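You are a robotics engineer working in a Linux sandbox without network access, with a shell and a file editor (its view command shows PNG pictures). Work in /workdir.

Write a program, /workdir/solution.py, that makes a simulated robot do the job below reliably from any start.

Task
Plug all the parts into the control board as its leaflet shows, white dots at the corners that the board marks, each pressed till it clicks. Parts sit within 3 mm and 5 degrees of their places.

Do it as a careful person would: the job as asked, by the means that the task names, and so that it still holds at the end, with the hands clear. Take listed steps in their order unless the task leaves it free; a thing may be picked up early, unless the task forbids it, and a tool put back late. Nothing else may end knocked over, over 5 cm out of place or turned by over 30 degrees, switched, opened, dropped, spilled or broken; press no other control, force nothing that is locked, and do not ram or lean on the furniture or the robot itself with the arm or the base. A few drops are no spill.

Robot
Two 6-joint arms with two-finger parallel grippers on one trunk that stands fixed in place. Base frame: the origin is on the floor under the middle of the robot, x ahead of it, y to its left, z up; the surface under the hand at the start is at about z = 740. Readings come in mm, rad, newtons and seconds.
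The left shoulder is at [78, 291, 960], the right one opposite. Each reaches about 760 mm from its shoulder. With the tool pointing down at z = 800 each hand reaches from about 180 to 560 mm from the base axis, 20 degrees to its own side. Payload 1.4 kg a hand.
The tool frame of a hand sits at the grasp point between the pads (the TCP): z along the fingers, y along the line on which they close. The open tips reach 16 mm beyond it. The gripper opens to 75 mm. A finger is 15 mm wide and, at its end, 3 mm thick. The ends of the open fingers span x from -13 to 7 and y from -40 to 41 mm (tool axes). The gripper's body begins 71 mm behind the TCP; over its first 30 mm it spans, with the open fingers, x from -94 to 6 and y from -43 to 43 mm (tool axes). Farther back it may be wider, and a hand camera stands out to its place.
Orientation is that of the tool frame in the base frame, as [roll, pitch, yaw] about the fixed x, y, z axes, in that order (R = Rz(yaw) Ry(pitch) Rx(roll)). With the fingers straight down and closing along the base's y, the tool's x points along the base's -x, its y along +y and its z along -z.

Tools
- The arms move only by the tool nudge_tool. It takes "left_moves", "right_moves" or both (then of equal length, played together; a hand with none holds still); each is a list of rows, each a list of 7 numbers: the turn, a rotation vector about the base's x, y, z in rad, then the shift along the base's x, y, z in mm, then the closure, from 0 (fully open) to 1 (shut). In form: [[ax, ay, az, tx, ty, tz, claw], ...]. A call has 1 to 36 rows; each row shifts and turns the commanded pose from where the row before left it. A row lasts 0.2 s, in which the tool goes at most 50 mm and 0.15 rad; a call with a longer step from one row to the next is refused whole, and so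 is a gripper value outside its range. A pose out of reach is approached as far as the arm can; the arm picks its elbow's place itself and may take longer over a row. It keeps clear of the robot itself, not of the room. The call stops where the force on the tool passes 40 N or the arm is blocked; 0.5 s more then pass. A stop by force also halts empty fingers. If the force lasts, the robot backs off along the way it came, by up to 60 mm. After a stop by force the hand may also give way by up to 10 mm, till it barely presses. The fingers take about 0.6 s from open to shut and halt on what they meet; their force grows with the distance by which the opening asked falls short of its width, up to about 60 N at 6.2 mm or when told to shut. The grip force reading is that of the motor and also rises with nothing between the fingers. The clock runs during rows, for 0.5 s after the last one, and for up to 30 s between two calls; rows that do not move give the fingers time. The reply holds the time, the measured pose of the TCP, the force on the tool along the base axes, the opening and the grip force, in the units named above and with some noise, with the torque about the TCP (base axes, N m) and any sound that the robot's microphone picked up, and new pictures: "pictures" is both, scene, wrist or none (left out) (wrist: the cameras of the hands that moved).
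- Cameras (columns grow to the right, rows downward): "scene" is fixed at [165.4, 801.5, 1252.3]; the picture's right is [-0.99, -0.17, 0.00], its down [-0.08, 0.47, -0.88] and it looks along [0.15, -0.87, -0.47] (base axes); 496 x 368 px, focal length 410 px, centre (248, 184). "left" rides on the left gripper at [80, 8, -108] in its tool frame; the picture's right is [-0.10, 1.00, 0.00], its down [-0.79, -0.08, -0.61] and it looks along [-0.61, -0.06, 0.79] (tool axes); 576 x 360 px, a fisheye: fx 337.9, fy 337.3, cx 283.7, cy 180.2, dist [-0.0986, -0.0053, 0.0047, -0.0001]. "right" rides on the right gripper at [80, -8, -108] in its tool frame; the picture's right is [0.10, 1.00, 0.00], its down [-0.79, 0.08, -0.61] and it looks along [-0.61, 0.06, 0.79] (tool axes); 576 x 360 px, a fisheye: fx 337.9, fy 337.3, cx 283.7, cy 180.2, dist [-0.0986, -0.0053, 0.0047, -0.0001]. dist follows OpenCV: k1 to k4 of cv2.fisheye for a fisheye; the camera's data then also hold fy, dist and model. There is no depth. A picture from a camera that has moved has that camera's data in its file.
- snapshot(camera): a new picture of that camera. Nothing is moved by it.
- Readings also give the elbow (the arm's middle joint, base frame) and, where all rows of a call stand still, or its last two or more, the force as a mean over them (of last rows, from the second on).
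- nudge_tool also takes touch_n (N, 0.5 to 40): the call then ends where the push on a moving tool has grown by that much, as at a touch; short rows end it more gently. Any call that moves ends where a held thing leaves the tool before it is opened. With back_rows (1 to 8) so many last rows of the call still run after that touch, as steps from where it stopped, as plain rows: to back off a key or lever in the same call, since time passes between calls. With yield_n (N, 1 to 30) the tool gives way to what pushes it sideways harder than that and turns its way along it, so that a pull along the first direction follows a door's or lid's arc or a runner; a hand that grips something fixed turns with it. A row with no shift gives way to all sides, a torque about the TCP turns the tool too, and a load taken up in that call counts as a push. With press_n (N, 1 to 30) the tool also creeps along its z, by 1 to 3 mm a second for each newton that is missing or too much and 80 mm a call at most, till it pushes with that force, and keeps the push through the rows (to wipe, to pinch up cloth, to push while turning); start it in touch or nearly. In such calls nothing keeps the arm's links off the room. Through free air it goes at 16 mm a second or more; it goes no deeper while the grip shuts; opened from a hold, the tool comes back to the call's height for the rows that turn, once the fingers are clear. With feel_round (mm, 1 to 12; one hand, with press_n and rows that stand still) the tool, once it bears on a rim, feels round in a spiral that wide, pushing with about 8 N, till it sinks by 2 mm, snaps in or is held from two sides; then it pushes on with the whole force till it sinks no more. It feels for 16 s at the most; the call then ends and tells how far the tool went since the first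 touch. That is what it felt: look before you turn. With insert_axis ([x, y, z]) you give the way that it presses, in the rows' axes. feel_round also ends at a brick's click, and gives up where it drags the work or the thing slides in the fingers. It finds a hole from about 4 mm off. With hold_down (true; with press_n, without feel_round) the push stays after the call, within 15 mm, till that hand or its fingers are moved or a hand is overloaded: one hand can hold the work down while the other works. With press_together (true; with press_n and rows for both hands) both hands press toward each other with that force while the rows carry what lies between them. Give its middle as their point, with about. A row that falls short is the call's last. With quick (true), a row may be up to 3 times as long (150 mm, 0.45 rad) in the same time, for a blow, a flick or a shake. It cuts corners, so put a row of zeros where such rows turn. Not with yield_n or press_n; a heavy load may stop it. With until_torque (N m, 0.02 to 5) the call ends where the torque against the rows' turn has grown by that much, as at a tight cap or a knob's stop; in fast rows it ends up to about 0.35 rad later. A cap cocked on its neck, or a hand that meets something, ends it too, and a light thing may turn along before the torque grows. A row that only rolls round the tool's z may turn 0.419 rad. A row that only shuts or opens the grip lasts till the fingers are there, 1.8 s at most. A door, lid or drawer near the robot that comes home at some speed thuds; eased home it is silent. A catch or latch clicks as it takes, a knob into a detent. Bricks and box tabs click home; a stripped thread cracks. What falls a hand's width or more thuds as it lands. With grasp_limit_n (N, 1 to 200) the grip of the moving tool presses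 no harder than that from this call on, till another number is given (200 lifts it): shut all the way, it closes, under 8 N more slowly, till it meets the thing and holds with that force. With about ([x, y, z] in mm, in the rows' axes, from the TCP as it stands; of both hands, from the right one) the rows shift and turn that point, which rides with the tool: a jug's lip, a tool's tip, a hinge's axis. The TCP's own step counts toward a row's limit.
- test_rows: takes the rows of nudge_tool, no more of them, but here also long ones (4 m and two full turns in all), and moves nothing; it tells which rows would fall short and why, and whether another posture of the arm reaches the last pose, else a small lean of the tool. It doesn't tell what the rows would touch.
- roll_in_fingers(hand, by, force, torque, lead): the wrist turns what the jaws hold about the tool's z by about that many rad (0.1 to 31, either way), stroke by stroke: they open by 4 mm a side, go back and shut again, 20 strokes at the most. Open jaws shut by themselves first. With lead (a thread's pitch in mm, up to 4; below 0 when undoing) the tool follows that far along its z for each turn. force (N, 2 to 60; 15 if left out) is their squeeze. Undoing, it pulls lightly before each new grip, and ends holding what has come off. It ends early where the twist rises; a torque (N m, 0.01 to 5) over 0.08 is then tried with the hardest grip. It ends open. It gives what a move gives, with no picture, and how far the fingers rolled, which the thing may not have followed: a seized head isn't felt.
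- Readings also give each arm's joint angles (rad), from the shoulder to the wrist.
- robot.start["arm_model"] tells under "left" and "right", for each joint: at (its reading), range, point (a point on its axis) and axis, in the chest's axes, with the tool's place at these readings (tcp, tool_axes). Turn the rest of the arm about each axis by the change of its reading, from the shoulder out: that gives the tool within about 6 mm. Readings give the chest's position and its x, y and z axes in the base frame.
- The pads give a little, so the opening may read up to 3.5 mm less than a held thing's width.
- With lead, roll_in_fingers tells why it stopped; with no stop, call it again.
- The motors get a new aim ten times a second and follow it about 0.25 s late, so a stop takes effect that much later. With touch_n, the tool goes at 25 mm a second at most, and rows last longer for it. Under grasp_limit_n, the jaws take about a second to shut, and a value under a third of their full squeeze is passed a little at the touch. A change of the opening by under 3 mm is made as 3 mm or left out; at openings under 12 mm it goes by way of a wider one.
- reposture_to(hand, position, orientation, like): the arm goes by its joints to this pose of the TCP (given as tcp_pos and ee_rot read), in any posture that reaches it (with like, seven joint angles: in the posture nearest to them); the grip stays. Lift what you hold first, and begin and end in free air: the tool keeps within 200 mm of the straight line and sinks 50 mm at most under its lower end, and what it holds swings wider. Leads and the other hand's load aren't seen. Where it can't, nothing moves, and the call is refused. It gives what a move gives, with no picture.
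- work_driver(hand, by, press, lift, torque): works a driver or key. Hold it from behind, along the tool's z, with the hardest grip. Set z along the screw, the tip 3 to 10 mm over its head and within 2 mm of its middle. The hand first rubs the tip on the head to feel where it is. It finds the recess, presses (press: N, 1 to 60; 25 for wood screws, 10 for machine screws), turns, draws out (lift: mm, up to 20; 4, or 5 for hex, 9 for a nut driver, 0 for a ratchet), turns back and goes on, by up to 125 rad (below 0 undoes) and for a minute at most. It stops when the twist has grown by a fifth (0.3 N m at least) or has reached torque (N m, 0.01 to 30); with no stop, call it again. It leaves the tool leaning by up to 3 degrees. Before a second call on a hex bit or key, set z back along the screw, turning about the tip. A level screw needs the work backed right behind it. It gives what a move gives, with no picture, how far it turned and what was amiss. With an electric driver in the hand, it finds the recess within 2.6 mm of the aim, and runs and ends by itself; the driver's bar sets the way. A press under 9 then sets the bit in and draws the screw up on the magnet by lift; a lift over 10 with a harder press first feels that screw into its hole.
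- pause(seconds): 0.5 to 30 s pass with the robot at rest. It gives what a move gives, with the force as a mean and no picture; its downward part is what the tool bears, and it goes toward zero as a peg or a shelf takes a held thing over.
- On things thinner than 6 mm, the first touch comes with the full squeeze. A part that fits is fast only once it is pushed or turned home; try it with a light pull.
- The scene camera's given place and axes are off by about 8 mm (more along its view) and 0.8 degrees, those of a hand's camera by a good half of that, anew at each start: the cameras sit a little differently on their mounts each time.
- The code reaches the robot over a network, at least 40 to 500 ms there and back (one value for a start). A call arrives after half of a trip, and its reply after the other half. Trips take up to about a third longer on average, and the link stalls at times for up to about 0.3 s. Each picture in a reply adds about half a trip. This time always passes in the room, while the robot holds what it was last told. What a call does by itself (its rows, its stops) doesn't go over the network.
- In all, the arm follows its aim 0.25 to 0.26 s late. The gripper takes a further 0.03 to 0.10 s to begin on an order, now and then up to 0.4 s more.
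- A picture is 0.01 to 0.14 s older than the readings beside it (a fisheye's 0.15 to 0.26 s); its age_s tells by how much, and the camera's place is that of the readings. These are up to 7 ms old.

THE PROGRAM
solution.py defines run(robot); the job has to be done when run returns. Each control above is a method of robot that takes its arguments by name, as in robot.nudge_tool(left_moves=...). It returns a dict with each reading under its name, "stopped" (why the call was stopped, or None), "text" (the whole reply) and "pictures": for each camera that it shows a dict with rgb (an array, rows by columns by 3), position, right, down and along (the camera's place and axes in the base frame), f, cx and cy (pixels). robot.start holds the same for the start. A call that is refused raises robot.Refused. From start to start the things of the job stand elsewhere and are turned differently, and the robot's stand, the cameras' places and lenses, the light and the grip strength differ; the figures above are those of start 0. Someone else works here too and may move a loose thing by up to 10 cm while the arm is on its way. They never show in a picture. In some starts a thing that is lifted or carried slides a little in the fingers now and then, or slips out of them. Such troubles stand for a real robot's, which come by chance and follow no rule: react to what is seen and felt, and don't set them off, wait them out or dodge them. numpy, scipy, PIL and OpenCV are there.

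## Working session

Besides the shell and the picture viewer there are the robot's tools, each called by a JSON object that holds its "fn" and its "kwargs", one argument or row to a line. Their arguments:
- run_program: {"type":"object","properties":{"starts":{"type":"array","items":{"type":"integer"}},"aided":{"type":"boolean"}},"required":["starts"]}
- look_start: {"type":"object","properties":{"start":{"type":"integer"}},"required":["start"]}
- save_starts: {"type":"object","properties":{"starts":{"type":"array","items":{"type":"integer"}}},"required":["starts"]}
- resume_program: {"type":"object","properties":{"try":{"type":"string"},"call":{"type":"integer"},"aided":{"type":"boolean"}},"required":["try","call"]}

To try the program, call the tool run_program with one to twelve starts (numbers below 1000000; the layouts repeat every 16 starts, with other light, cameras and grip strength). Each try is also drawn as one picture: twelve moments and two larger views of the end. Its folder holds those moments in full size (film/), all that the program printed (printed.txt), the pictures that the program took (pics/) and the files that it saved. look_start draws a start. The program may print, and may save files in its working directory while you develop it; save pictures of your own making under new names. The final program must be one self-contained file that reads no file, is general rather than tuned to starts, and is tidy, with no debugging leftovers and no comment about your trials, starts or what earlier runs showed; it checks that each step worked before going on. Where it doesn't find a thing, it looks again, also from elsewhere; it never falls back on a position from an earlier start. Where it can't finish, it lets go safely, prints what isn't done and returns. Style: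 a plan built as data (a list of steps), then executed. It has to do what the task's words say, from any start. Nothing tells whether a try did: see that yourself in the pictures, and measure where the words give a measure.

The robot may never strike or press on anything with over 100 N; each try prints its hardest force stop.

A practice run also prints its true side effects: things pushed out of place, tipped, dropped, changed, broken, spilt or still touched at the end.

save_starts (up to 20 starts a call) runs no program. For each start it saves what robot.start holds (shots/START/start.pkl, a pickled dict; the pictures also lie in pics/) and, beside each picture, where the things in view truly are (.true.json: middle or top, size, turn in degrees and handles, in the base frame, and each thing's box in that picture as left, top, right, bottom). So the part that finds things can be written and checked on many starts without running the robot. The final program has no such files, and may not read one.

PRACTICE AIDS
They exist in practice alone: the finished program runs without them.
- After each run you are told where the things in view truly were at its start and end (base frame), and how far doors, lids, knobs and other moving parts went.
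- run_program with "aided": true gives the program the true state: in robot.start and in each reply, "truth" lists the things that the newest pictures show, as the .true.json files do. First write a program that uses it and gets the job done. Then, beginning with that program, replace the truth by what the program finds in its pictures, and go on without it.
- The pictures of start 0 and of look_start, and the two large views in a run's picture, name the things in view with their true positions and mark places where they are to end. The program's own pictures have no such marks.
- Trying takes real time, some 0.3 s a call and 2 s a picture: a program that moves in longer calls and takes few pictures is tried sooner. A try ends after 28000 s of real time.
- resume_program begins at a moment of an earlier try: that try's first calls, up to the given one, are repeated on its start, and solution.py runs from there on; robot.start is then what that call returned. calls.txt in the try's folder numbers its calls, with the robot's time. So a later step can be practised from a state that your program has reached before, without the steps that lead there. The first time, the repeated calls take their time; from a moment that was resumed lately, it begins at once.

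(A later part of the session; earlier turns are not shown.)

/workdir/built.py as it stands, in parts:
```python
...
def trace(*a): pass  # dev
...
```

View /workdir/v/a.png

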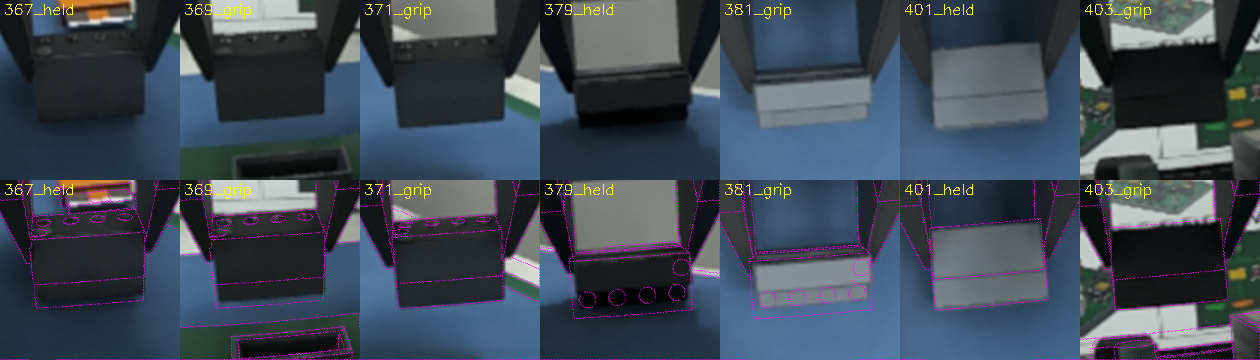

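```bash
cd /workdir; cat src/e_compare.py; sed -n 1,400p src/e_find.py
```

```text
# ---------------------------------------------------------------- comparing a picture with a drawing

def blur(image, sigma):
    if sigma < 4:
        return cv2.GaussianBlur(image, (0, 0), sigma)
    size = image.shape[1::-1]
    small = cv2.resize(image, (size[0] // 4 + 1, size[1] // 4 + 1), interpolation=cv2.INTER_AREA)
    return cv2.resize(cv2.GaussianBlur(small, (0, 0), sigma / 4), size)


class Shot:
    """A picture of a hand camera, with the pixels that the robot does not hide."""

    softness = 0.9

    def __init__(self, lens, rgb, clear):
        self.lens, self.image = lens, rgb.astype(np.float32)
        self.clear = clear.astype(np.float32)
        self.whole = (0, 0, *lens.size)
        self.scaled = {}

    def patch(self, window, scale):
        if scale not in self.scaled:
            method = cv2.INTER_AREA if scale < 1 else cv2.INTER_LINEAR
            self.scaled[scale] = [cv2.resize(layer, None, fx=scale, fy=scale, interpolation=method)
                                  for layer in (self.image, self.clear)]
        left, top, right, bottom = (int(edge * scale) for edge in window)
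        return [layer[top:bottom, left:right] for layer in self.scaled[scale]]


def lit(materials, upward):
    """The colours of faces whose normals point upward by so much; the mat tints those in shade."""
    light = np.interp(upward, (-1, 0, 1), (0.22, 0.35, 1.0))[..., None]
    return (COLOURS[materials] * light + (1 - light) * (-2, 0, 7)).astype(np.float32)


def nominal_colours(drawing):
    return lit(drawing.material, drawing.upward)


def paint(shot, drawing, window, scale, smooth, reach):
    """Colours a drawing like the picture: one colour for like faces, and slowly changing light.

    Gives the smoothed picture, the coloured drawing and the trust in each pixel.
    """
    image, clear = shot.patch(window, scale)
    image = blur(image, smooth)
    sigma = np.hypot(smooth, shot.softness * scale)
    clear = cv2.erode(clear * (drawing.face > 0), np.ones((2 * int(sigma) + 3,) * 2))
    colours = nominal_colours(drawing)
    kinds = (drawing.body * len(MATERIALS) + drawing.material) * 3 + np.arange(len(colours)) % 3
    kinds = np.unique(kinds, return_inverse=True)[1]
    groups, trust = kinds[drawing.face].ravel(), clear
    for step in range(3):
        model, weight = blur(colours[drawing.face], sigma), cv2.merge([trust + 1e-4] * 3)
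        model *= blur(image * weight, reach) / blur(model * weight, reach)
        error = blur(cv2.transform((image - model) ** 2, np.ones((1, 3))), 1.5)
        trust = clear / (1 + error / (1500 if step < 2 else 500))
        if step < 2:
            seen, drawn = (np.stack([np.bincount(groups, layer.ravel(), kinds.max() + 1)
                                     for layer in cv2.split(blur(source * weight, sigma))], 1)
                           for source in (image, model))
            colours *= np.clip((seen + 400) / (drawn + 400), 0.5, 2)[kinds].astype(np.float32)
    return image, model, trust


def pull(shot, camera, bodies, movers, pivot, window, scale, smooth=0.8, reach=8):
    """For each moving body, normal equations for the twist about the pivot that brings it onto the picture.

    Also gives how well their edges agree with it, from 0 to 1.
    """
    drawing = draw(shot.lens, camera, bodies, window, scale)
    image, model, trust = paint(shot, drawing, window, scale, smooth, reach)
    kernel = np.ones((2 * int(1.5 * np.hypot(smooth, shot.softness * scale) + 0.5) + 1,) * 2)
    groups = [drawing.body == mover for mover in movers] + [~np.isin(drawing.body, movers)]
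    *depths, others = (cv2.erode(np.where(group[drawing.face], drawing.depth, np.float32(1e4)), kernel) for group in groups)
    depth = functools.reduce(np.minimum, depths)
    along_u, along_v = (cv2.Sobel(model, -1, a, 1 - a, scale=1 / 8) for a in (1, 0))
    strength = cv2.transform(along_u ** 2 + along_v ** 2, np.ones((1, 3)))
    rows, columns = np.nonzero((strength > 6) & (trust > 0.01) & (depth < 2000) & (others > depth - 8))
    if len(rows) < 30:
        return np.zeros((len(movers), 6, 6)), np.zeros((len(movers), 6)), 0.0
    rays, slopes = (g[rows + int(window[1] * scale), columns + int(window[0] * scale)] for g in shot.lens.grid(scale))
    depth, owner = depth[rows, columns, None], np.argmin([layer[rows, columns] for layer in depths], 0)
    slopes = slopes @ camera[:3, :3].T / depth[..., None]
    arms = carry(camera, rays * depth) - pivot
    flow = np.concatenate([np.cross(arms[:, None], slopes), slopes], -1)
    gradient = np.stack([along_u[rows, columns], along_v[rows, columns]], -1)
    effects = (-gradient @ flow).reshape(-1, 6)
    weighted = np.array([effects.T * np.repeat(trust[rows, columns] * (owner == k), 3) for k in range(len(movers))])
    weighted /= 3000 * max(scale, 1) ** 2
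    seen = np.stack([cv2.Sobel(image, -1, a, 1 - a, scale=1 / 8)[rows, columns] for a in (1, 0)], -1)
    norms = [np.sqrt((g ** 2).sum((1, 2)) + 4) for g in (gradient, seen)]
    agreement = np.average((gradient * seen).sum((1, 2)) / norms[0] / norms[1], weights=np.minimum(norms[0], 20))
    return weighted @ effects, weighted @ (image - model)[rows, columns].ravel(), agreement


def doubt(degrees, mm):
    """The spread of a twist."""
    return np.diag(np.r_[np.broadcast_to(degrees, 3) * DEG, np.broadcast_to(mm, 3)] ** 2)


Fix = namedtuple("Fix", "agreement camera board information")
SLIDE = [2, 3, 4]


def slid(frame, step):
    """The frame turned about its upright axis and shifted along the table."""
    return moved(frame, np.eye(6)[:, SLIDE] @ step)


def locate_camera(shot, guess, bodies, spread, scales):
    """Moves guesses of the poses of the camera and the board till the first two bodies, bench and board, fit.

    spread is that of the camera's guess in degrees and mm. The information is about both poses.
    """
    camera, board = guess, bodies[1][1]
    prior, sliding = np.zeros((9, 9)), np.zeros((9, 9))
    prior[:6, :6], sliding[6:, 6:] = np.linalg.inv(doubt(*spread)), np.diag([0.2 * DEG, 0.5, 0.5] ** np.full(3, -2.0))
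    for scale in scales:
        normals, pulls, agreement = pull(shot, camera, [bodies[0], (BOARD, board), *bodies[2:]], [0, 1],
                                         camera[:3, 3], shot.whole, scale)
        links = np.array([np.c_[-np.eye(6), np.eye(6)[:, SLIDE] * k] for k in (0, 1)])
        links[1, 3:, 6] = np.cross((0, 0, 1), camera[:3, 3] - board[:3, 3])
        information = np.einsum("kia,kij,kjb->ab", links, normals, links) + sliding
        away = np.r_[twist_between(guess, camera), twist_between(bodies[1][1], board)[SLIDE]]
        step = np.linalg.solve(information + prior, np.einsum("kia,ki->a", links, pulls) - (prior + sliding) @ away)
        camera, board = moved(camera, step[:6] * (1.5 if scale < 1 else 1.15)), slid(board, step[6:])
    return Fix(agreement, camera, board, information)


def tones(image):
    """Greenness, blueness and darkness: what tells the board, the mat and the holders apart."""
    red, green, blue = cv2.split(np.log(image + 15))
    return cv2.merge([2 * (green - red), 2 * (blue - green), np.clip(4.3 - np.maximum(green, blue), 0, 0.5) * 2])


def search_camera(shot, guess, bodies, reach):
    """Locates a camera whose guess may be off by some degrees, and by reach mm along the table."""
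    cell = 5
    floor = np.stack([*np.mgrid[-260:240:cell, -400:400:cell], np.full((100, 160), 10)], -1)

    def from_above(image, camera):
        pixels = shot.lens.project(carry(inverse(camera), floor)).astype(np.float32)
        return cv2.remap(image, pixels, None, cv2.INTER_LINEAR)

    above = shift(z=700) @ spin("x", 180) @ spin("z", 90)
    drawing = draw(shot.lens, above, bodies, shot.whole, 1)
    plan = blur(from_above(tones(nominal_colours(drawing)[drawing.face]), above), 1)
    margin = int(reach / cell)
    plan = cv2.copyMakeBorder(plan - blur(plan, 12), *[margin] * 4, cv2.BORDER_CONSTANT)
    seen, guesses = cv2.merge([tones(blur(shot.image, 2)), shot.clear]), []
    for roll, pitch, yaw in itertools.product((-4, 0, 4), repeat=3):
        camera = moved(guess, np.r_[roll, pitch, yaw, 0, 0, 0] * DEG)
        view = from_above(seen, camera)
        weight = view[..., 3:] * (np.linalg.norm(floor - camera[:3, 3], axis=-1) < 2.5 * camera[2, 3])[..., None]
        weight, view = np.repeat(weight, 3, 2), view[..., :3]
        view = (view - blur(view * weight, 12) / (blur(weight, 12) + 1e-3)) * weight
        scores = cv2.matchTemplate(plan, view, cv2.TM_CCORR)
        scores /= np.sqrt(cv2.matchTemplate(plan ** 2, weight, cv2.TM_CCORR).clip(0) * (view ** 2).sum()) + 10
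        _, score, _, (column, row) = cv2.minMaxLoc(scores)
        guesses.append((score, shift((row - margin) * cell, (column - margin) * cell) @ camera))
    guesses.sort(key=lambda entry: -entry[0])
    rough = [locate_camera(shot, camera, bodies, (6, 30), (0.25,) * 5 + (0.5,) * 3) for _, camera in guesses[:4]]
    return locate_camera(shot, max(rough, key=lambda fix: fix.agreement).camera, bodies, (3, 10), (0.5, 0.5, 0.5, 1, 1, 1))


# ---------------------------------------------------------------- finding parts

def sphere(count):
    index = np.arange(count) + 0.5
    z, angle = 1 - 2 * index / count, index * np.pi * (3 - 5 ** 0.5)
    return np.stack([np.sqrt(1 - z * z) * np.cos(angle), np.sqrt(1 - z * z) * np.sin(angle), z], 1)


DIRECTIONS = sphere(240).astype(np.float32)
SLOPES = np.array([0, 0.55, 1.0])
RESTS = {"upright": np.eye(4), "back": spin("y", -90), "front": spin("y", 90), "left": spin("x", -90),
         "right": spin("x", 90), "head": spin("y", 180)}


def surface(shape, spacing):
    """Spots on all faces of a shape: rows of place, normal, area and material."""
    spots = []
    for low, high, form, material in zip(shape.low, shape.high, shape.forms, shape.materials):
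        half, counts = (high - low) / 2, np.maximum(((high - low) / spacing).round(), 1).astype(int)
        for axis, sign in itertools.product(range(3), (-1, 1)):
            ticks = [[sign] if k == axis else (np.arange(n) + 0.5) * 2 / n - 1 for k, n in enumerate(counts)]
            units = np.array(list(itertools.product(*ticks)))
            area = 4 * half.prod() / half[axis] / len(units)
            for unit in units if area > 1.5 else ():
                normal, radius = sign * np.eye(3)[axis], np.hypot(*unit[:2])
                if form and axis < 2:
                    unit = np.r_[unit[:2] / radius, unit[2]]
                    normal = unit * (1, 1, 0)
                if not form or axis < 2 or radius < 1:
                    spots.append([*(low + half * (1 + unit)), *normal, area / (radius ** 2 if form and axis < 2 else 1),
                                  material])
    return np.array(spots, np.float32)


class Kind:
    """One kind of part: its shape, spots on its surface, and from which directions each can be seen."""

    def __init__(self, name):
        self.name, self.shape = name, Shape(PART_SOLIDS[name])
        self.turns = range(0, 360, 15) if name == "knob" else (0, 180) if name == "relay" or "fuse" in name else (0,)
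        self.low, self.high = self.shape.low.min(0), self.shape.high.max(0)
        self.middle = (self.low + self.high) / 2
        spots = surface(self.shape, 2.6)
        eyes, rays = (spots[:, None, :3] + 100 * DIRECTIONS).T, -DIRECTIONS.T[..., None]
        first = np.min([(enter_cylinder if form else enter_box)(eyes, rays, low, high)[0]
                        for low, high, form in zip(self.shape.low, self.shape.high, self.shape.forms)], 0)
        facing = DIRECTIONS @ spots[:, 3:6].T > 0
        open_to = (first > 99.95) & facing
        used = open_to.sum(0) > 15
        self.open_to = (open_to | ~facing & (open_to.sum(0) > 90))[:, used]
        self.points, self.normals, self.areas = spots[used, :3], spots[used, 3:6], spots[used, 6]
        self.materials, self.spot_material = np.unique(spots[used, 7].astype(int), return_inverse=True)
        corners = np.r_[self.shape.lattice[[not form for form in self.shape.forms]].reshape(-1, 3), self.points]
        self.corners = corners[ConvexHull(corners).vertices]
        self.rests = np.array([self.resting(spin("z", yaw) @ rest, 0, 0, 0) for face, rest in RESTS.items()
                               if len(self.turns) == 1 or face not in ("front", "right") for yaw in range(0, 360, 20)
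                               if face not in ("upright", "head") or yaw < 360 / len(self.turns)])

    def centre(self, frame):
        return frame[..., :3, :3] @ self.middle + frame[..., :3, 3]

    def resting(self, attitude, x, y, ground):
        """The pose with that attitude whose middle is over (x, y) and which touches the ground."""
        lowest = carry(attitude, self.corners)[:, 2].min()
        return shift(*(x, y) - carry(attitude, self.middle)[:2], ground - lowest) @ attitude


def ground_height(x, y):
    on_mat = (MAT[0][0] < x) & (x < MAT[0][1]) & (MAT[1][0] < y) & (y < MAT[1][1])
    return np.where((np.abs(x) < 70) & (np.abs(y) < 110), BOARD_TOP, np.where(on_mat, 0, TABLE))


def tone(colours):
    return np.log(np.maximum(colours, 0) + np.float32(14))


def oddness(difference, hue=0.2, darker=0.35, lighter=0.35):
    """From 0 to 1, how unlike two tones are, if light and shade may differ by about so much."""
    red, green, blue = np.moveaxis(difference, -1, 0)
    light = (red + green + blue) / 3
    cost = (red * red + green * green + blue * blue - 3 * light * light) / hue ** 2
    cost += (light / np.where(light < 0, np.float32(darker), np.float32(lighter))) ** 2
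    return cost / (cost + 3)


class View:
    """A picture from a known pose, with what in it differs from the bodies known to be there."""

    def __init__(self, shot, camera, bodies):
        self.shot, self.camera = shot, camera
        drawing = draw(shot.lens, camera, bodies, shot.whole, 1)
        image, model, trust = paint(shot, drawing, shot.whole, 1, 0.5, 24)
        plain = np.select([drawing.material == MATERIALS.index(name) for name in ("mat", "pcb", "table")],
                          [1, 0.2, 0.02]).astype(np.float32)[drawing.face] * (trust > 0.5)
        seen, drawn = (layer * plain[..., None] for layer in (image, nominal_colours(drawing)[drawing.face]))
        gain = np.divide(*(blur(layer, 24) + 0.02 * layer.mean((0, 1)) + 1e-4 for layer in (seen, drawn)))
        seen = tone(image / gain)
        on_mat = blur(np.float32(drawing.material == MATERIALS.index("mat"))[drawing.face], 1.5)
        odd = oddness(seen - tone(model / gain), 0.15 - 0.09 * on_mat, 0.35, 0.25 - 0.15 * on_mat)
        small = cv2.resize((image / gain).clip(0, 255).astype(np.uint8), None, fx=0.25, fy=0.25)
        clutter = oddness(seen - tone(cv2.resize(cv2.medianBlur(small, 21), shot.lens.size).astype(np.float32)), 0.15)
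        odd = np.select([drawing.face == 0, (drawing.material == MATERIALS.index("table"))[drawing.face]],
                        [np.maximum(clutter, 0.35), np.minimum(odd, clutter + 0.15)], odd)
< truncated lines 273-274 >
...d, shot.clear, depth]).astype(np.float16)

    def pixels(self, points):
        return self.shot.lens.project(carry(inverse(self.camera), points)).astype(np.float32)

    def sample(self, points):
        """Tone, oddness, clearness and known depth where the points appear."""
        size = self.shot.lens.size
        pixels = self.pixels(points)
        low = np.clip(pixels.min((0, 1)).astype(int) - 1, 0, size - 2)
        high = np.clip(pixels.max((0, 1)).astype(int) + 2, low + 2, size)
        layers = self.layers[low[1]:high[1], low[0]:high[0]].astype(np.float32)
        seen, rest = (cv2.remap(np.ascontiguousarray(part), pixels - low.astype(np.float32), None, cv2.INTER_LINEAR)
                      for part in (layers[..., :3], layers[..., 3:]))
        return seen, *cv2.split(rest)

    def worth(self, place):
        """How much this view can tell about a part at the place."""
        _, _, clear, depth = self.sample(place + 14 * DIRECTIONS[None, ::8])
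        distance = np.linalg.norm(place - self.camera[:3, 3])
        return (clear * (depth > distance - 40)).mean() ** 3 * (200 / distance) ** 2


def evidence(kind, seen, odd, clear):
    """How much better than the known bodies each material of a part, in shade to lit, explains each pixel."""
    colours = tone(lit(*np.meshgrid(kind.materials, SLOPES, indexing="ij"))).reshape(-1, 3)
    return np.stack([(odd - oddness(seen - colour)) * clear for colour in colours])


class Patch:
    """The evidence for a part round a place, as a camera turned to it would see it."""

    HALF = 45

    def __init__(self, kind, view, place):
        self.kind, self.eye = kind, view.camera[:3, 3]
        self.distance = np.linalg.norm(place - self.eye)
        along = (place - self.eye) / self.distance
        right = np.cross(view.camera[:3, 1], along)
        right /= np.linalg.norm(right)
        axes = np.stack([right, np.cross(along, right), along], 1)
        self.inward = inverse(pose(axes, self.eye))
        ticks = np.arange(-self.HALF, self.HALF + 1)
        seen, odd, clear, depth = view.sample(place + np.stack(np.meshgrid(ticks, ticks), -1) @ axes[:, :2].T)
        layers = np.array([cv2.resize(layer, None, fx=2, fy=2)
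                           for layer in (*evidence(kind, seen, odd, clear), clear, depth)])
        self.evidence, self.clear, self.depth = layers[:-2].ravel(), layers[-2].ravel(), layers[-1].ravel()

    def rate(self, frames):
        """For a stack of poses: the evidence over the part's outline, and the area in view, in square mm."""
        kind, width = self.kind, 4 * self.HALF + 2
        views = (self.inward @ frames).astype(np.float32)
        x, y, z = np.moveaxis(views[:, :3, :3] @ kind.points.T + views[:, :3, 3:], 1, 0)
        zoom = np.float32(2 * self.distance) / z
        column, row = (np.clip(k * zoom + width // 2, 0, width - 1).astype(np.int32) for k in (x, y))
        cells = row * width + column
        toward = np.einsum("nij,ni->nj", frames[:, :3, :3], self.eye - kind.centre(frames))
        toward = (toward / np.linalg.norm(toward, axis=1, keepdims=True)).astype(np.float32)
        areas = np.maximum(toward @ kind.normals.T, 0) * kind.areas * kind.open_to[(toward @ DIRECTIONS.T).argmax(1)]
        areas *= (z < self.depth[cells] + 2) * zoom * zoom / 4
        upward = frames[:, 2, :3].astype(np.float32) @ kind.normals.T
        layer = kind.spot_material * len(SLOPES) + (upward > 0.28) + (upward > 0.78)
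        return (self.evidence[layer * width * width + cells] * areas).sum(1), (self.clear[cells] * areas).sum(1)


Match = namedtuple("Match", "score quality frame")


class Matcher:
    """Rates poses of one kind of part near one place, by the views that show the place best."""

    def __init__(self, kind, views, place, count=3):
        self.kind = kind
        worths = np.array([view.worth(place) for view in views])
        best = [k for k in np.argsort(-worths)[:count] if worths[k] > 0.15 * worths.max() > 0.005]
        self.views, self.best = [views[k] for k in best], worths.max()
        self.patches = [Patch(kind, view, place) for view in self.views]
        self.weights = np.sqrt(worths[best]) / np.sqrt(worths[best]).sum()
        self.random = np.random.default_rng(0)

    def rate(self, frames):
        rates = sum(weight * np.array(patch.rate(frames)) for weight, patch in zip(self.weights, self.patches))
        return rates[0], rates[0] / (rates[1] + 20)

    def improve(self, frame, spread, rounds=5, count=70):
        """Closes in on the best pose within about so many degrees round and mm along each axis."""
        spread = np.array(spread) * np.repeat([DEG, 1], 3)
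        for _ in range(rounds):
            twists = self.random.normal(size=(count, 6)) * spread
            centred = frame @ shift(*self.kind.middle)
            frames = np.tile(centred, (count, 1, 1))
            frames[:, :3, :3] = Rotation.from_rotvec(twists[:, :3]).as_matrix() @ centred[:3, :3]
            frames[:, :3, 3] += twists[:, 3:]
            elite = twists[np.argsort(-self.rate(frames @ shift(*-self.kind.middle))[0])[:count // 7]]
            frame = moved(centred, elite.mean(0)) @ shift(*-self.kind.middle)
            spread = 0.5 * spread + 0.55 * elite.std(0)
        return Match(*np.ravel(self.rate(frame[None])), frame)

    def glance(self, x, y):
        """The best score near (x, y) of the part resting on any of its faces, and the poses that come close."""
        grounds = [shift(x, y, ground_height(x, y))]
        ring = np.array([(1, 0), (-1, 0), (0, 1), (0, -1)])
        heights = ground_height(*((x, y) + 17 * ring).T)
        if np.ptp(heights) > 0:
            fall = heights @ ring / np.linalg.norm(heights @ ring)
            grounds.append(shift(x, y, heights.min() + 4) @ pose(turn(np.r_[fall[1], -fall[0], 0] * 22 * DEG))
                           @ shift(*4 * fall))
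        frames = np.concatenate([ground @ self.kind.rests for ground in grounds])
        tries = np.array([shift(*step) @ frames for step in ((0, 0), (5, 0), (-5, 0), (0, 5), (0, -5))])
        scores = np.array([self.rate(row)[0] for row in tries])
        return scores.max(), [tries[scores[:, k].argmax(), k] for k in np.argsort(-scores.max(0))[:10]]

    def explore(self, starts):
        kind = self.kind
        rough = distinct(kind, [self.improve(frame, (1, 1, 7, 2.5, 2.5, 0.5), 2, 35) for frame in starts])
        return distinct(kind, [self.improve(match.frame, (7, 7, 4, 1.5, 1.5, 1.5)) for match in rough[:3]])

    def decide(self, matches, bodies, known=None):
        """The pose whose drawing fits best, among the matches and the other ways up of the best one.

        Where the views hardly tell them apart, one like the known pose wins.
        """
        kind = self.kind
        centred = matches[0].frame @ shift(*kind.middle)
        rivals = [self.improve(centred @ pose(way) @ shift(*-kind.middle), (6, 6, 4, 1.5, 1.5, 1.5), 3, 42)
                  for way in Rotation.create_group("O").as_matrix()]
        rivals = distinct(kind, matches + rivals)
        frames = [match.frame for k, match in enumerate(rivals[:14])
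                  if k < 2 or match.score > 0.6 * rivals[0].score and (k < 5 or usual(match.frame))]
        frames += [] if known is None else [known]
        for keep, rounds in ((3, 2), (1, 4)):
            frames = [refine(kind, frame, self.views, bodies, doubt(8, 3), rounds) for frame in frames]
            flaws = blemishes(kind, frames, self.views, bodies) - [
                12 * usual(frame) + 15 * (known is not None and mismatch(kind, frame, known)[1] < 30) for frame in frames]
            frames = [frames[k] for k in np.argsort(flaws)[:keep] if flaws[k] < flaws.min() + 70]
        return Match(*np.ravel(self.rate(frames[0][None])), frames[0])


def usual(frame):
    """Loose parts mostly stand or lie on their backs."""
    return max(frame[2, 0], frame[2, 2]) > 0.75


def distinct(kind, matches):
    matches = sorted(matches, key=lambda match: -match.score)
    return [match for k, match in enumerate(matches)
            if all(mismatch(kind, match.frame, better.frame)[1] > 25 for better in matches[:k])]


def skewed(kind, frame, degrees, axis=(0, 0, 1)):
    """A part's pose turned about an axis through its middle."""
    return moved(frame @ shift(*kind.middle), np.r_[np.multiply(axis, degrees * DEG), 0, 0, 0]) @ shift(*-kind.middle)


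def mismatch(kind, a, b):
    """Distance and angle between two poses of a part, not counting turns that leave it looking the same."""
    between, angles = b[:3, :3].T @ a[:3, :3], np.array(kind.turns) * DEG
    trace = ((between[0, 0] + between[1, 1]) * np.cos(angles) + (between[0, 1] - between[1, 0]) * np.sin(angles)).max()
    return np.linalg.norm(kind.centre(a) - kind.centre(b)), np.arccos(min((trace + between[2, 2] - 1) / 2, 1)) / DEG


def likely_places(views):
    """The places on the bench where something of a part's size stands out."""
    x, y = np.mgrid[-216:204:4, -324:332:4]
    floor = np.stack([x, y, ground_height(x, y) + 9], -1)
    heat, total = 0, 0.05
    for view in views:
        _, odd, clear, depth = view.sample(floor)
        distance = np.linalg.norm(floor - view.camera[:3, 3], axis=-1)
        weight = clear * (depth > distance - 30) * np.where(depth < 2000, 1, 0.3) * (200 / distance) ** 3
        heat, total = heat + odd * weight, total + weight
    heat = blur(np.float32(heat / total), 1.7)
    heat -= cv2.morphologyEx(heat, cv2.MORPH_OPEN, np.ones((13, 13)))
    clutter = (x > 190) | (x < -208) | (y < -312) | (y > np.where(x < 105, 316, 326)) | (x > 172) & (np.abs(y) < 180)
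    heat[clutter] = 0
    peaks = (heat == cv2.dilate(heat, np.ones((7, 7)))) & (heat > 0.13)
    places = floor[peaks].astype(float)
    for place, peak in list(zip(places, heat[peaks])) * 3:
        weight = (heat - peak / 2).clip(0, peak / 4) * (np.hypot(x - place[0], y - place[1]) < 19)
        place[:] = np.tensordot(weight, floor) / weight.sum()
    return places


def find_parts(kinds, views, bodies, taken):
    """A match for each of the kinds, which may repeat, or None where nothing fits away from the taken places."""
    different = list(dict.fromkeys(kinds))
    places = [place for place in likely_places(views) if max(view.worth(place) for view in views) > 0.05
              and all(np.linalg.norm((place - other)[:2]) > 14 for other in taken)]
    glances = [[Matcher(kind, views, place, 2).glance(*place[:2]) for place in places] for kind in different]
    scores = np.array([[glance[0] * 1.15 + 70 for glance in row] + [0] * len(kinds) for row in glances])
    rows, found = [different.index(kind) for kind in kinds], {}
    while True:
        pairs = list(zip(rows, linear_sum_assignment(scores[rows], maximize=True)[1]))
        chosen = [pair for pair in pairs if scores[pair] > 0]
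        fresh = [pair for pair in chosen if pair not in found]
        for row, column in fresh:
            found[row, column] = Matcher(different[row], views, places[column]).explore(glances[row][column][1])
            scores[row, column] = found[row, column][0].score - 20
        centres = {pair: different[pair[0]].centre(found[pair][0].frame) for pair in chosen}
        doubles = [a for a, b in itertools.combinations(sorted(chosen, key=scores.item), 2)
                   if np.linalg.norm(centres[a] - centres[b]) < 13]
        if doubles and not fresh:
            scores[doubles[0]] = -1
        elif not fresh:
            return [Matcher(kind, views, centres[pair]).decide(found[pair], bodies) if pair in chosen else None
                    for kind, pair in zip(kinds, pairs)]


def window_round(view, points):
    pixels, size = view.pixels(points), view.shot.lens.size
    low = np.clip(pixels.min(0).astype(int) - 9, 0, size - 20)
    return *low, *np.clip(pixels.max(0).astype(int) + 10, low + 20, size)


def refine(kind, frame, views, bodies, spread, rounds=5):
    """Moves a part's pose till its edges fit the views. spread is the pose's, about the part's middle."""
    guess = centred = frame @ shift(*kind.middle)
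    prior = np.linalg.inv(spread)
    for _ in range(rounds):
        information, gradient = prior, prior @ twist_between(centred, guess)
        for view in views:
            window = window_round(view, carry(frame, kind.corners))
            scale = 2 if max(np.subtract(window[2:], window[:2])) < 90 else 1
            more = pull(view.shot, view.camera, bodies + [(kind.shape, frame)], [len(bodies)], centred[:3, 3],
                        window, scale, 0.6 * scale, 12 * scale)
            information, gradient = information + more[0][0], gradient + more[1][0]
        centred = moved(centred, 1.3 * np.linalg.solve(information, gradient))
        frame = centred @ shift(*-kind.middle)
    return frame


def agreement(kind, frame, view, bodies):
    """How well the edges in a view bear out a part's pose, from 0 to 1."""
    return pull(view.shot, view.camera, bodies + [(kind.shape, frame)], [len(bodies)], frame[:3, 3],
                window_round(view, carry(frame, kind.corners)), 2, 1.2, 24)[2]


def blemishes(kind, frames, views, bodies):
    """For rival poses of a part, the area in square mm that the views leave unexplained."""
    points = np.concatenate([carry(frame, kind.corners) for frame in frames])
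    areas = np.zeros(len(frames))
    for view in views:
        window = window_round(view, points)
        zoom = np.linalg.norm(points.mean(0) - view.camera[:3, 3]) / view.shot.lens.focus[0] / 2
        for k, frame in enumerate(frames):
            drawing = draw(view.shot.lens, view.camera, bodies + [(kind.shape, frame)], window, 2)
            image, model, _ = paint(view.shot, drawing, window, 2, 1.0, 40)
            odd = oddness(tone(image) - tone(model), 0.2, 0.16, 0.16)
            areas[k] += (odd * view.shot.patch(window, 2)[1]).sum() * zoom ** 2 / len(views)
    return areas


def settled(kind, frame, camera, before):
    """One view leaves a part's distance open: moves it along the line of sight to the height it likely has."""
    centre = kind.centre(frame)
    if mismatch(kind, frame, before)[1] < 25 and laid_flat(kind, before) is None:
        drop = centre[2] - kind.centre(before)[2]
    else:
        drop = carry(frame, kind.corners)[:, 2].min() - ground_height(*centre[:2])
    sight = centre - camera[:3, 3]
    return shift(*-sight / sight[2] * drop) @ frame if abs(drop) < 7 else frame


def laid_flat(kind, frame):
    """The pose near this one in which the part rests on a face on level ground, or None if there is none."""
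    rest = max(RESTS.values(), key=lambda rest: rest[2, :3] @ frame[2, :3])
    turned = frame[:3, :3] @ rest[:3, :3].T
    x, y, _ = kind.centre(frame)
    flat = kind.resting(spin("z", np.arctan2(turned[1, 0] - turned[0, 1], turned[0, 0] + turned[1, 1]) / DEG) @ rest,
                        x, y, ground_height(x, y))
    distance, angle = mismatch(kind, flat, frame)
    return flat if distance < 3 and angle < 12 else None
```

```bash
cd /workdir; cat > ins.py <<'E'
import sys,re,glob
for run in sys.argv[1:]:
  for f in sorted(glob.glob(f'runs/{run}*/trace.txt')):
    line='';stop=0
    for l in open(f):
        w=l.replace('[',' ').replace(']',' ').split()
        if len(w)<4: continue
        t=w[3]
        if t=='PLAN': name=w[4][:3]+(w[5][0] if w[5] in('fuse','terminal') else ' '); k=1 if w[5] in('fuse','terminal') else 0; pitch=float(w[10+k])
        if t=='STOPPED': stop=1
        if t=='above': line=f'{f[9:17]} {w[0]:>3} {name} p{pitch:3.0f} a({float(w[9]):4.1f},{float(w[10]):4.1f},{float(w[11]):4.1f})'
        if t=='leaned': line+=f' l({float(w[7]):4.1f},{float(w[8]):4.1f},{float(w[9]):4.1f})'
        if t=='pressed': line+=f' {float(w[5]):.1f}'+'s'*stop+'!'*(w[6]=='True'); stop=0
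        if t=='after': print(line,f'-> {float(w[9]):.1f}')
E
python3 ins.py 019 | cut -c6- | grep -v "3 2[1-5]. rel"; grep -n "mouth" src/c_model.py
```

```text
1/t  27 pro  p -0 a(-0.8, 0.8,10.5) l(-1.7, 1.9, 6.5) 5.5 4.3 2.9 -1.9 -2.5 -> 5.6
1/t  37 pro  p -0 a(-0.7, 1.1, 6.7) l( 0.8, 1.7, 4.7) 3.0 2.1 1.3 -3.1 -4.9 -> 4.1
1/t  49 pro  p -0 a( 4.1, 1.5,10.8) l( 3.5, 1.1, 1.0) -3.1 -4.1 -5.0 -10.4 -11.0 -> -1.6
1/t  76 pro  p-10 a(-1.1,-1.9,10.5) l(-0.9,-0.5, 1.5) -0.5 -2.4! -> 0.8
1/t 135 dri  p  5 a( 0.5,-0.4,11.2) l(-0.1,-0.1, 1.4) -0.2 -2.2! -> 0.5
1/t 204 dri  p 10 a(-0.7,-1.9,12.1) l( 0.3,-1.3, 5.6) -1.6! -> 0.2
1/t 230 reg  p 45 a( 1.3,-1.5,11.8) l(-1.1,-1.3, 5.1) 1.6 -4.9! -> -0.1
1/t 261 rec  p 50 a(-1.1,-0.2, 9.9) l( 0.3, 0.4, 5.3) -2.5! -> 1.1
1/t 288 rel  p -0 a(-0.7,-0.5, 7.8) l( 1.6,-0.1, 4.2) 2.5 -3.4! -> -1.2
1/t 318 rel  p 55 a( 1.2,-1.4,11.8) l(-0.6,-0.9, 6.7) 7.2s -> 7.5
1/t 326 rel  p 55 a(-3.4, 2.2, 8.1) l(-0.8,-0.3, 5.4) 3.4s -0.9s! -> -0.5
1/t 548 orat p-20 a( 0.6, 0.4,10.8) l( 0.3, 1.4, 4.3) -3.2! -> -0.1
1/t 576 gret p -0 a( 0.1,-0.9,11.0) l(-0.1, 1.0, 0.1) -1.4 -3.4! -> -0.5
1/t 612 gret p -0 a( 1.6, 0.8,12.4) l( 0.4, 1.9, 6.9) 5.6 4.2 1.9 -3.0 6.3s -> 6.9
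1/t 622 gret p -0 a(-0.3,-0.8, 7.1) l(-0.4, 0.9, 5.4) 4.1 2.6 -3.6 -4.0s! -> -3.5
1/t 641 redf p 60 a( 1.0,-1.8, 9.2) l( 0.2,-0.3, 5.7) 0.9 0.2s! -> 0.6
1/t 671 oraf p 55 a( 1.6,-1.1,12.4) l(-1.1,-0.1, 5.7) 2.6 3.3s -0.5s! -> -0.2
1/t 698 gref p 55 a( 0.5, 2.3,13.4) l(-1.9, 0.7, 5.6) 0.5 -0.8s! -> 0.1
1/t 727 kno  p 10 a(-0.6, 0.1,13.7) l(-0.1, 0.3, 1.1) -0.5 -2.4! -> 0.3
3/t  32 pro  p 45 a( 0.3,-0.3,11.5) l(-0.5, 0.9, 5.0) -1.5 0.6s 0.0s -0.2s! -> 0.3
3/t  80 dri  p 30 a( 1.2,-0.0,13.9) l( 0.1,-0.1, 3.5) -2.1 -5.2! -> -0.1
3/t 136 dri  p 30 a( 0.5, 0.6,12.7) l( 0.7, 0.2, 2.2) -1.9 -4.7 -9.0! -> -0.3
3/t 154 reg  p  5 a( 0.3, 1.1,12.3) l(-0.1, 1.2, 6.0) 2.3 -4.3! -> -0.6
3/t 168 rec  p 45 a( 0.2,-0.3, 9.0) l( 1.3,-0.3, 2.7) 1.5s -0.1s! -> 0.3
3/t 199 rel  p 20 a(-0.6,-0.9,11.3) l( 4.5, 1.9, 6.5) 3.9 1.3 -1.6 5.8s 5.5s -> 6.5
3/t 211 rel  p 20 a(-3.8,-2.1, 7.0) l(-4.3,-2.3, 5.5) 3.4 0.1 6.2s -> 6.7
3/t 221 rel  p 20 a(-2.9,-1.1, 6.8) l(-3.3,-1.4, 5.3) 3.1 0.5 6.1s -> 6.6
3/t 231 rel  p 20 a(-4.5,-1.4, 7.0) l(-4.8,-1.9, 5.4) 3.2 1.1 5.7s 5.6s 5.8s -> 6.7
3/t 243 rel  p 20 a(-3.9,-1.0, 7.1) l(-3.8,-1.7, 5.7) 3.5 1.2 6.5s -> 6.7
3/t 253 rel  p 20 a(-4.2,-1.7, 6.2) l(-4.1,-2.1, 4.5) 2.0 -0.5 5.0s 4.9s 4.8s -> 5.6
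3/t 265 rel  p 20 a( 0.7, 1.2, 7.8) l( 1.7, 1.8, 3.3) -1.7 -7.0! -> -1.5
3/t 301 rel  p 55 a( 0.5, 0.6,12.6) l(-0.4, 0.5, 5.7) 6.0s -0.3s! -> 0.3
3/t 330 gret p-10 a(-0.2,-0.1, 8.2) l(-0.7,-0.9, 4.2) -2.8! -> 0.3
3/t 356 orat p-15 a(-0.0, 1.1, 9.5) l(-0.3,-0.2, 5.0) -3.1! -> 0.5
3/t 425 gret p 55 a(-0.1, 1.5,12.7) l(-1.7, 0.4, 3.2) 1.0s -0.9s! -> 0.2
3/t 471 gret p-25 a(-1.0, 0.7, 8.9) l(-0.1,-1.9, 1.2) -2.2 -5.7! -> 1.3
3/t 502 redf p 55 a( 0.7, 0.2,12.5) l( 0.0, 0.2, 6.1) 5.6s -0.6s! -> -0.3
3/t 528 oraf p 55 a(-1.4,-0.9,10.0) l( 0.2,-3.6, 7.3) 7.6s -> 8.2
3/t 547 oraf p 50 a(-1.0,-0.5,10.2) l(-0.4,-0.4, 5.8) 4.8s -0.1s! -> 0.6
3/t 575 gref p 55 a( 1.4, 0.3,11.2) l(-0.0, 0.0, 5.5) 1.3 1.3s -2.0s! -> -0.3
3/t 592 kno  p 25 a( 0.4, 1.1,14.0) l( 1.0, 0.2, 4.7) -0.6 -3.5! -> 0.4
61:Seat = namedtuple("Seat", "frame mouth")
```

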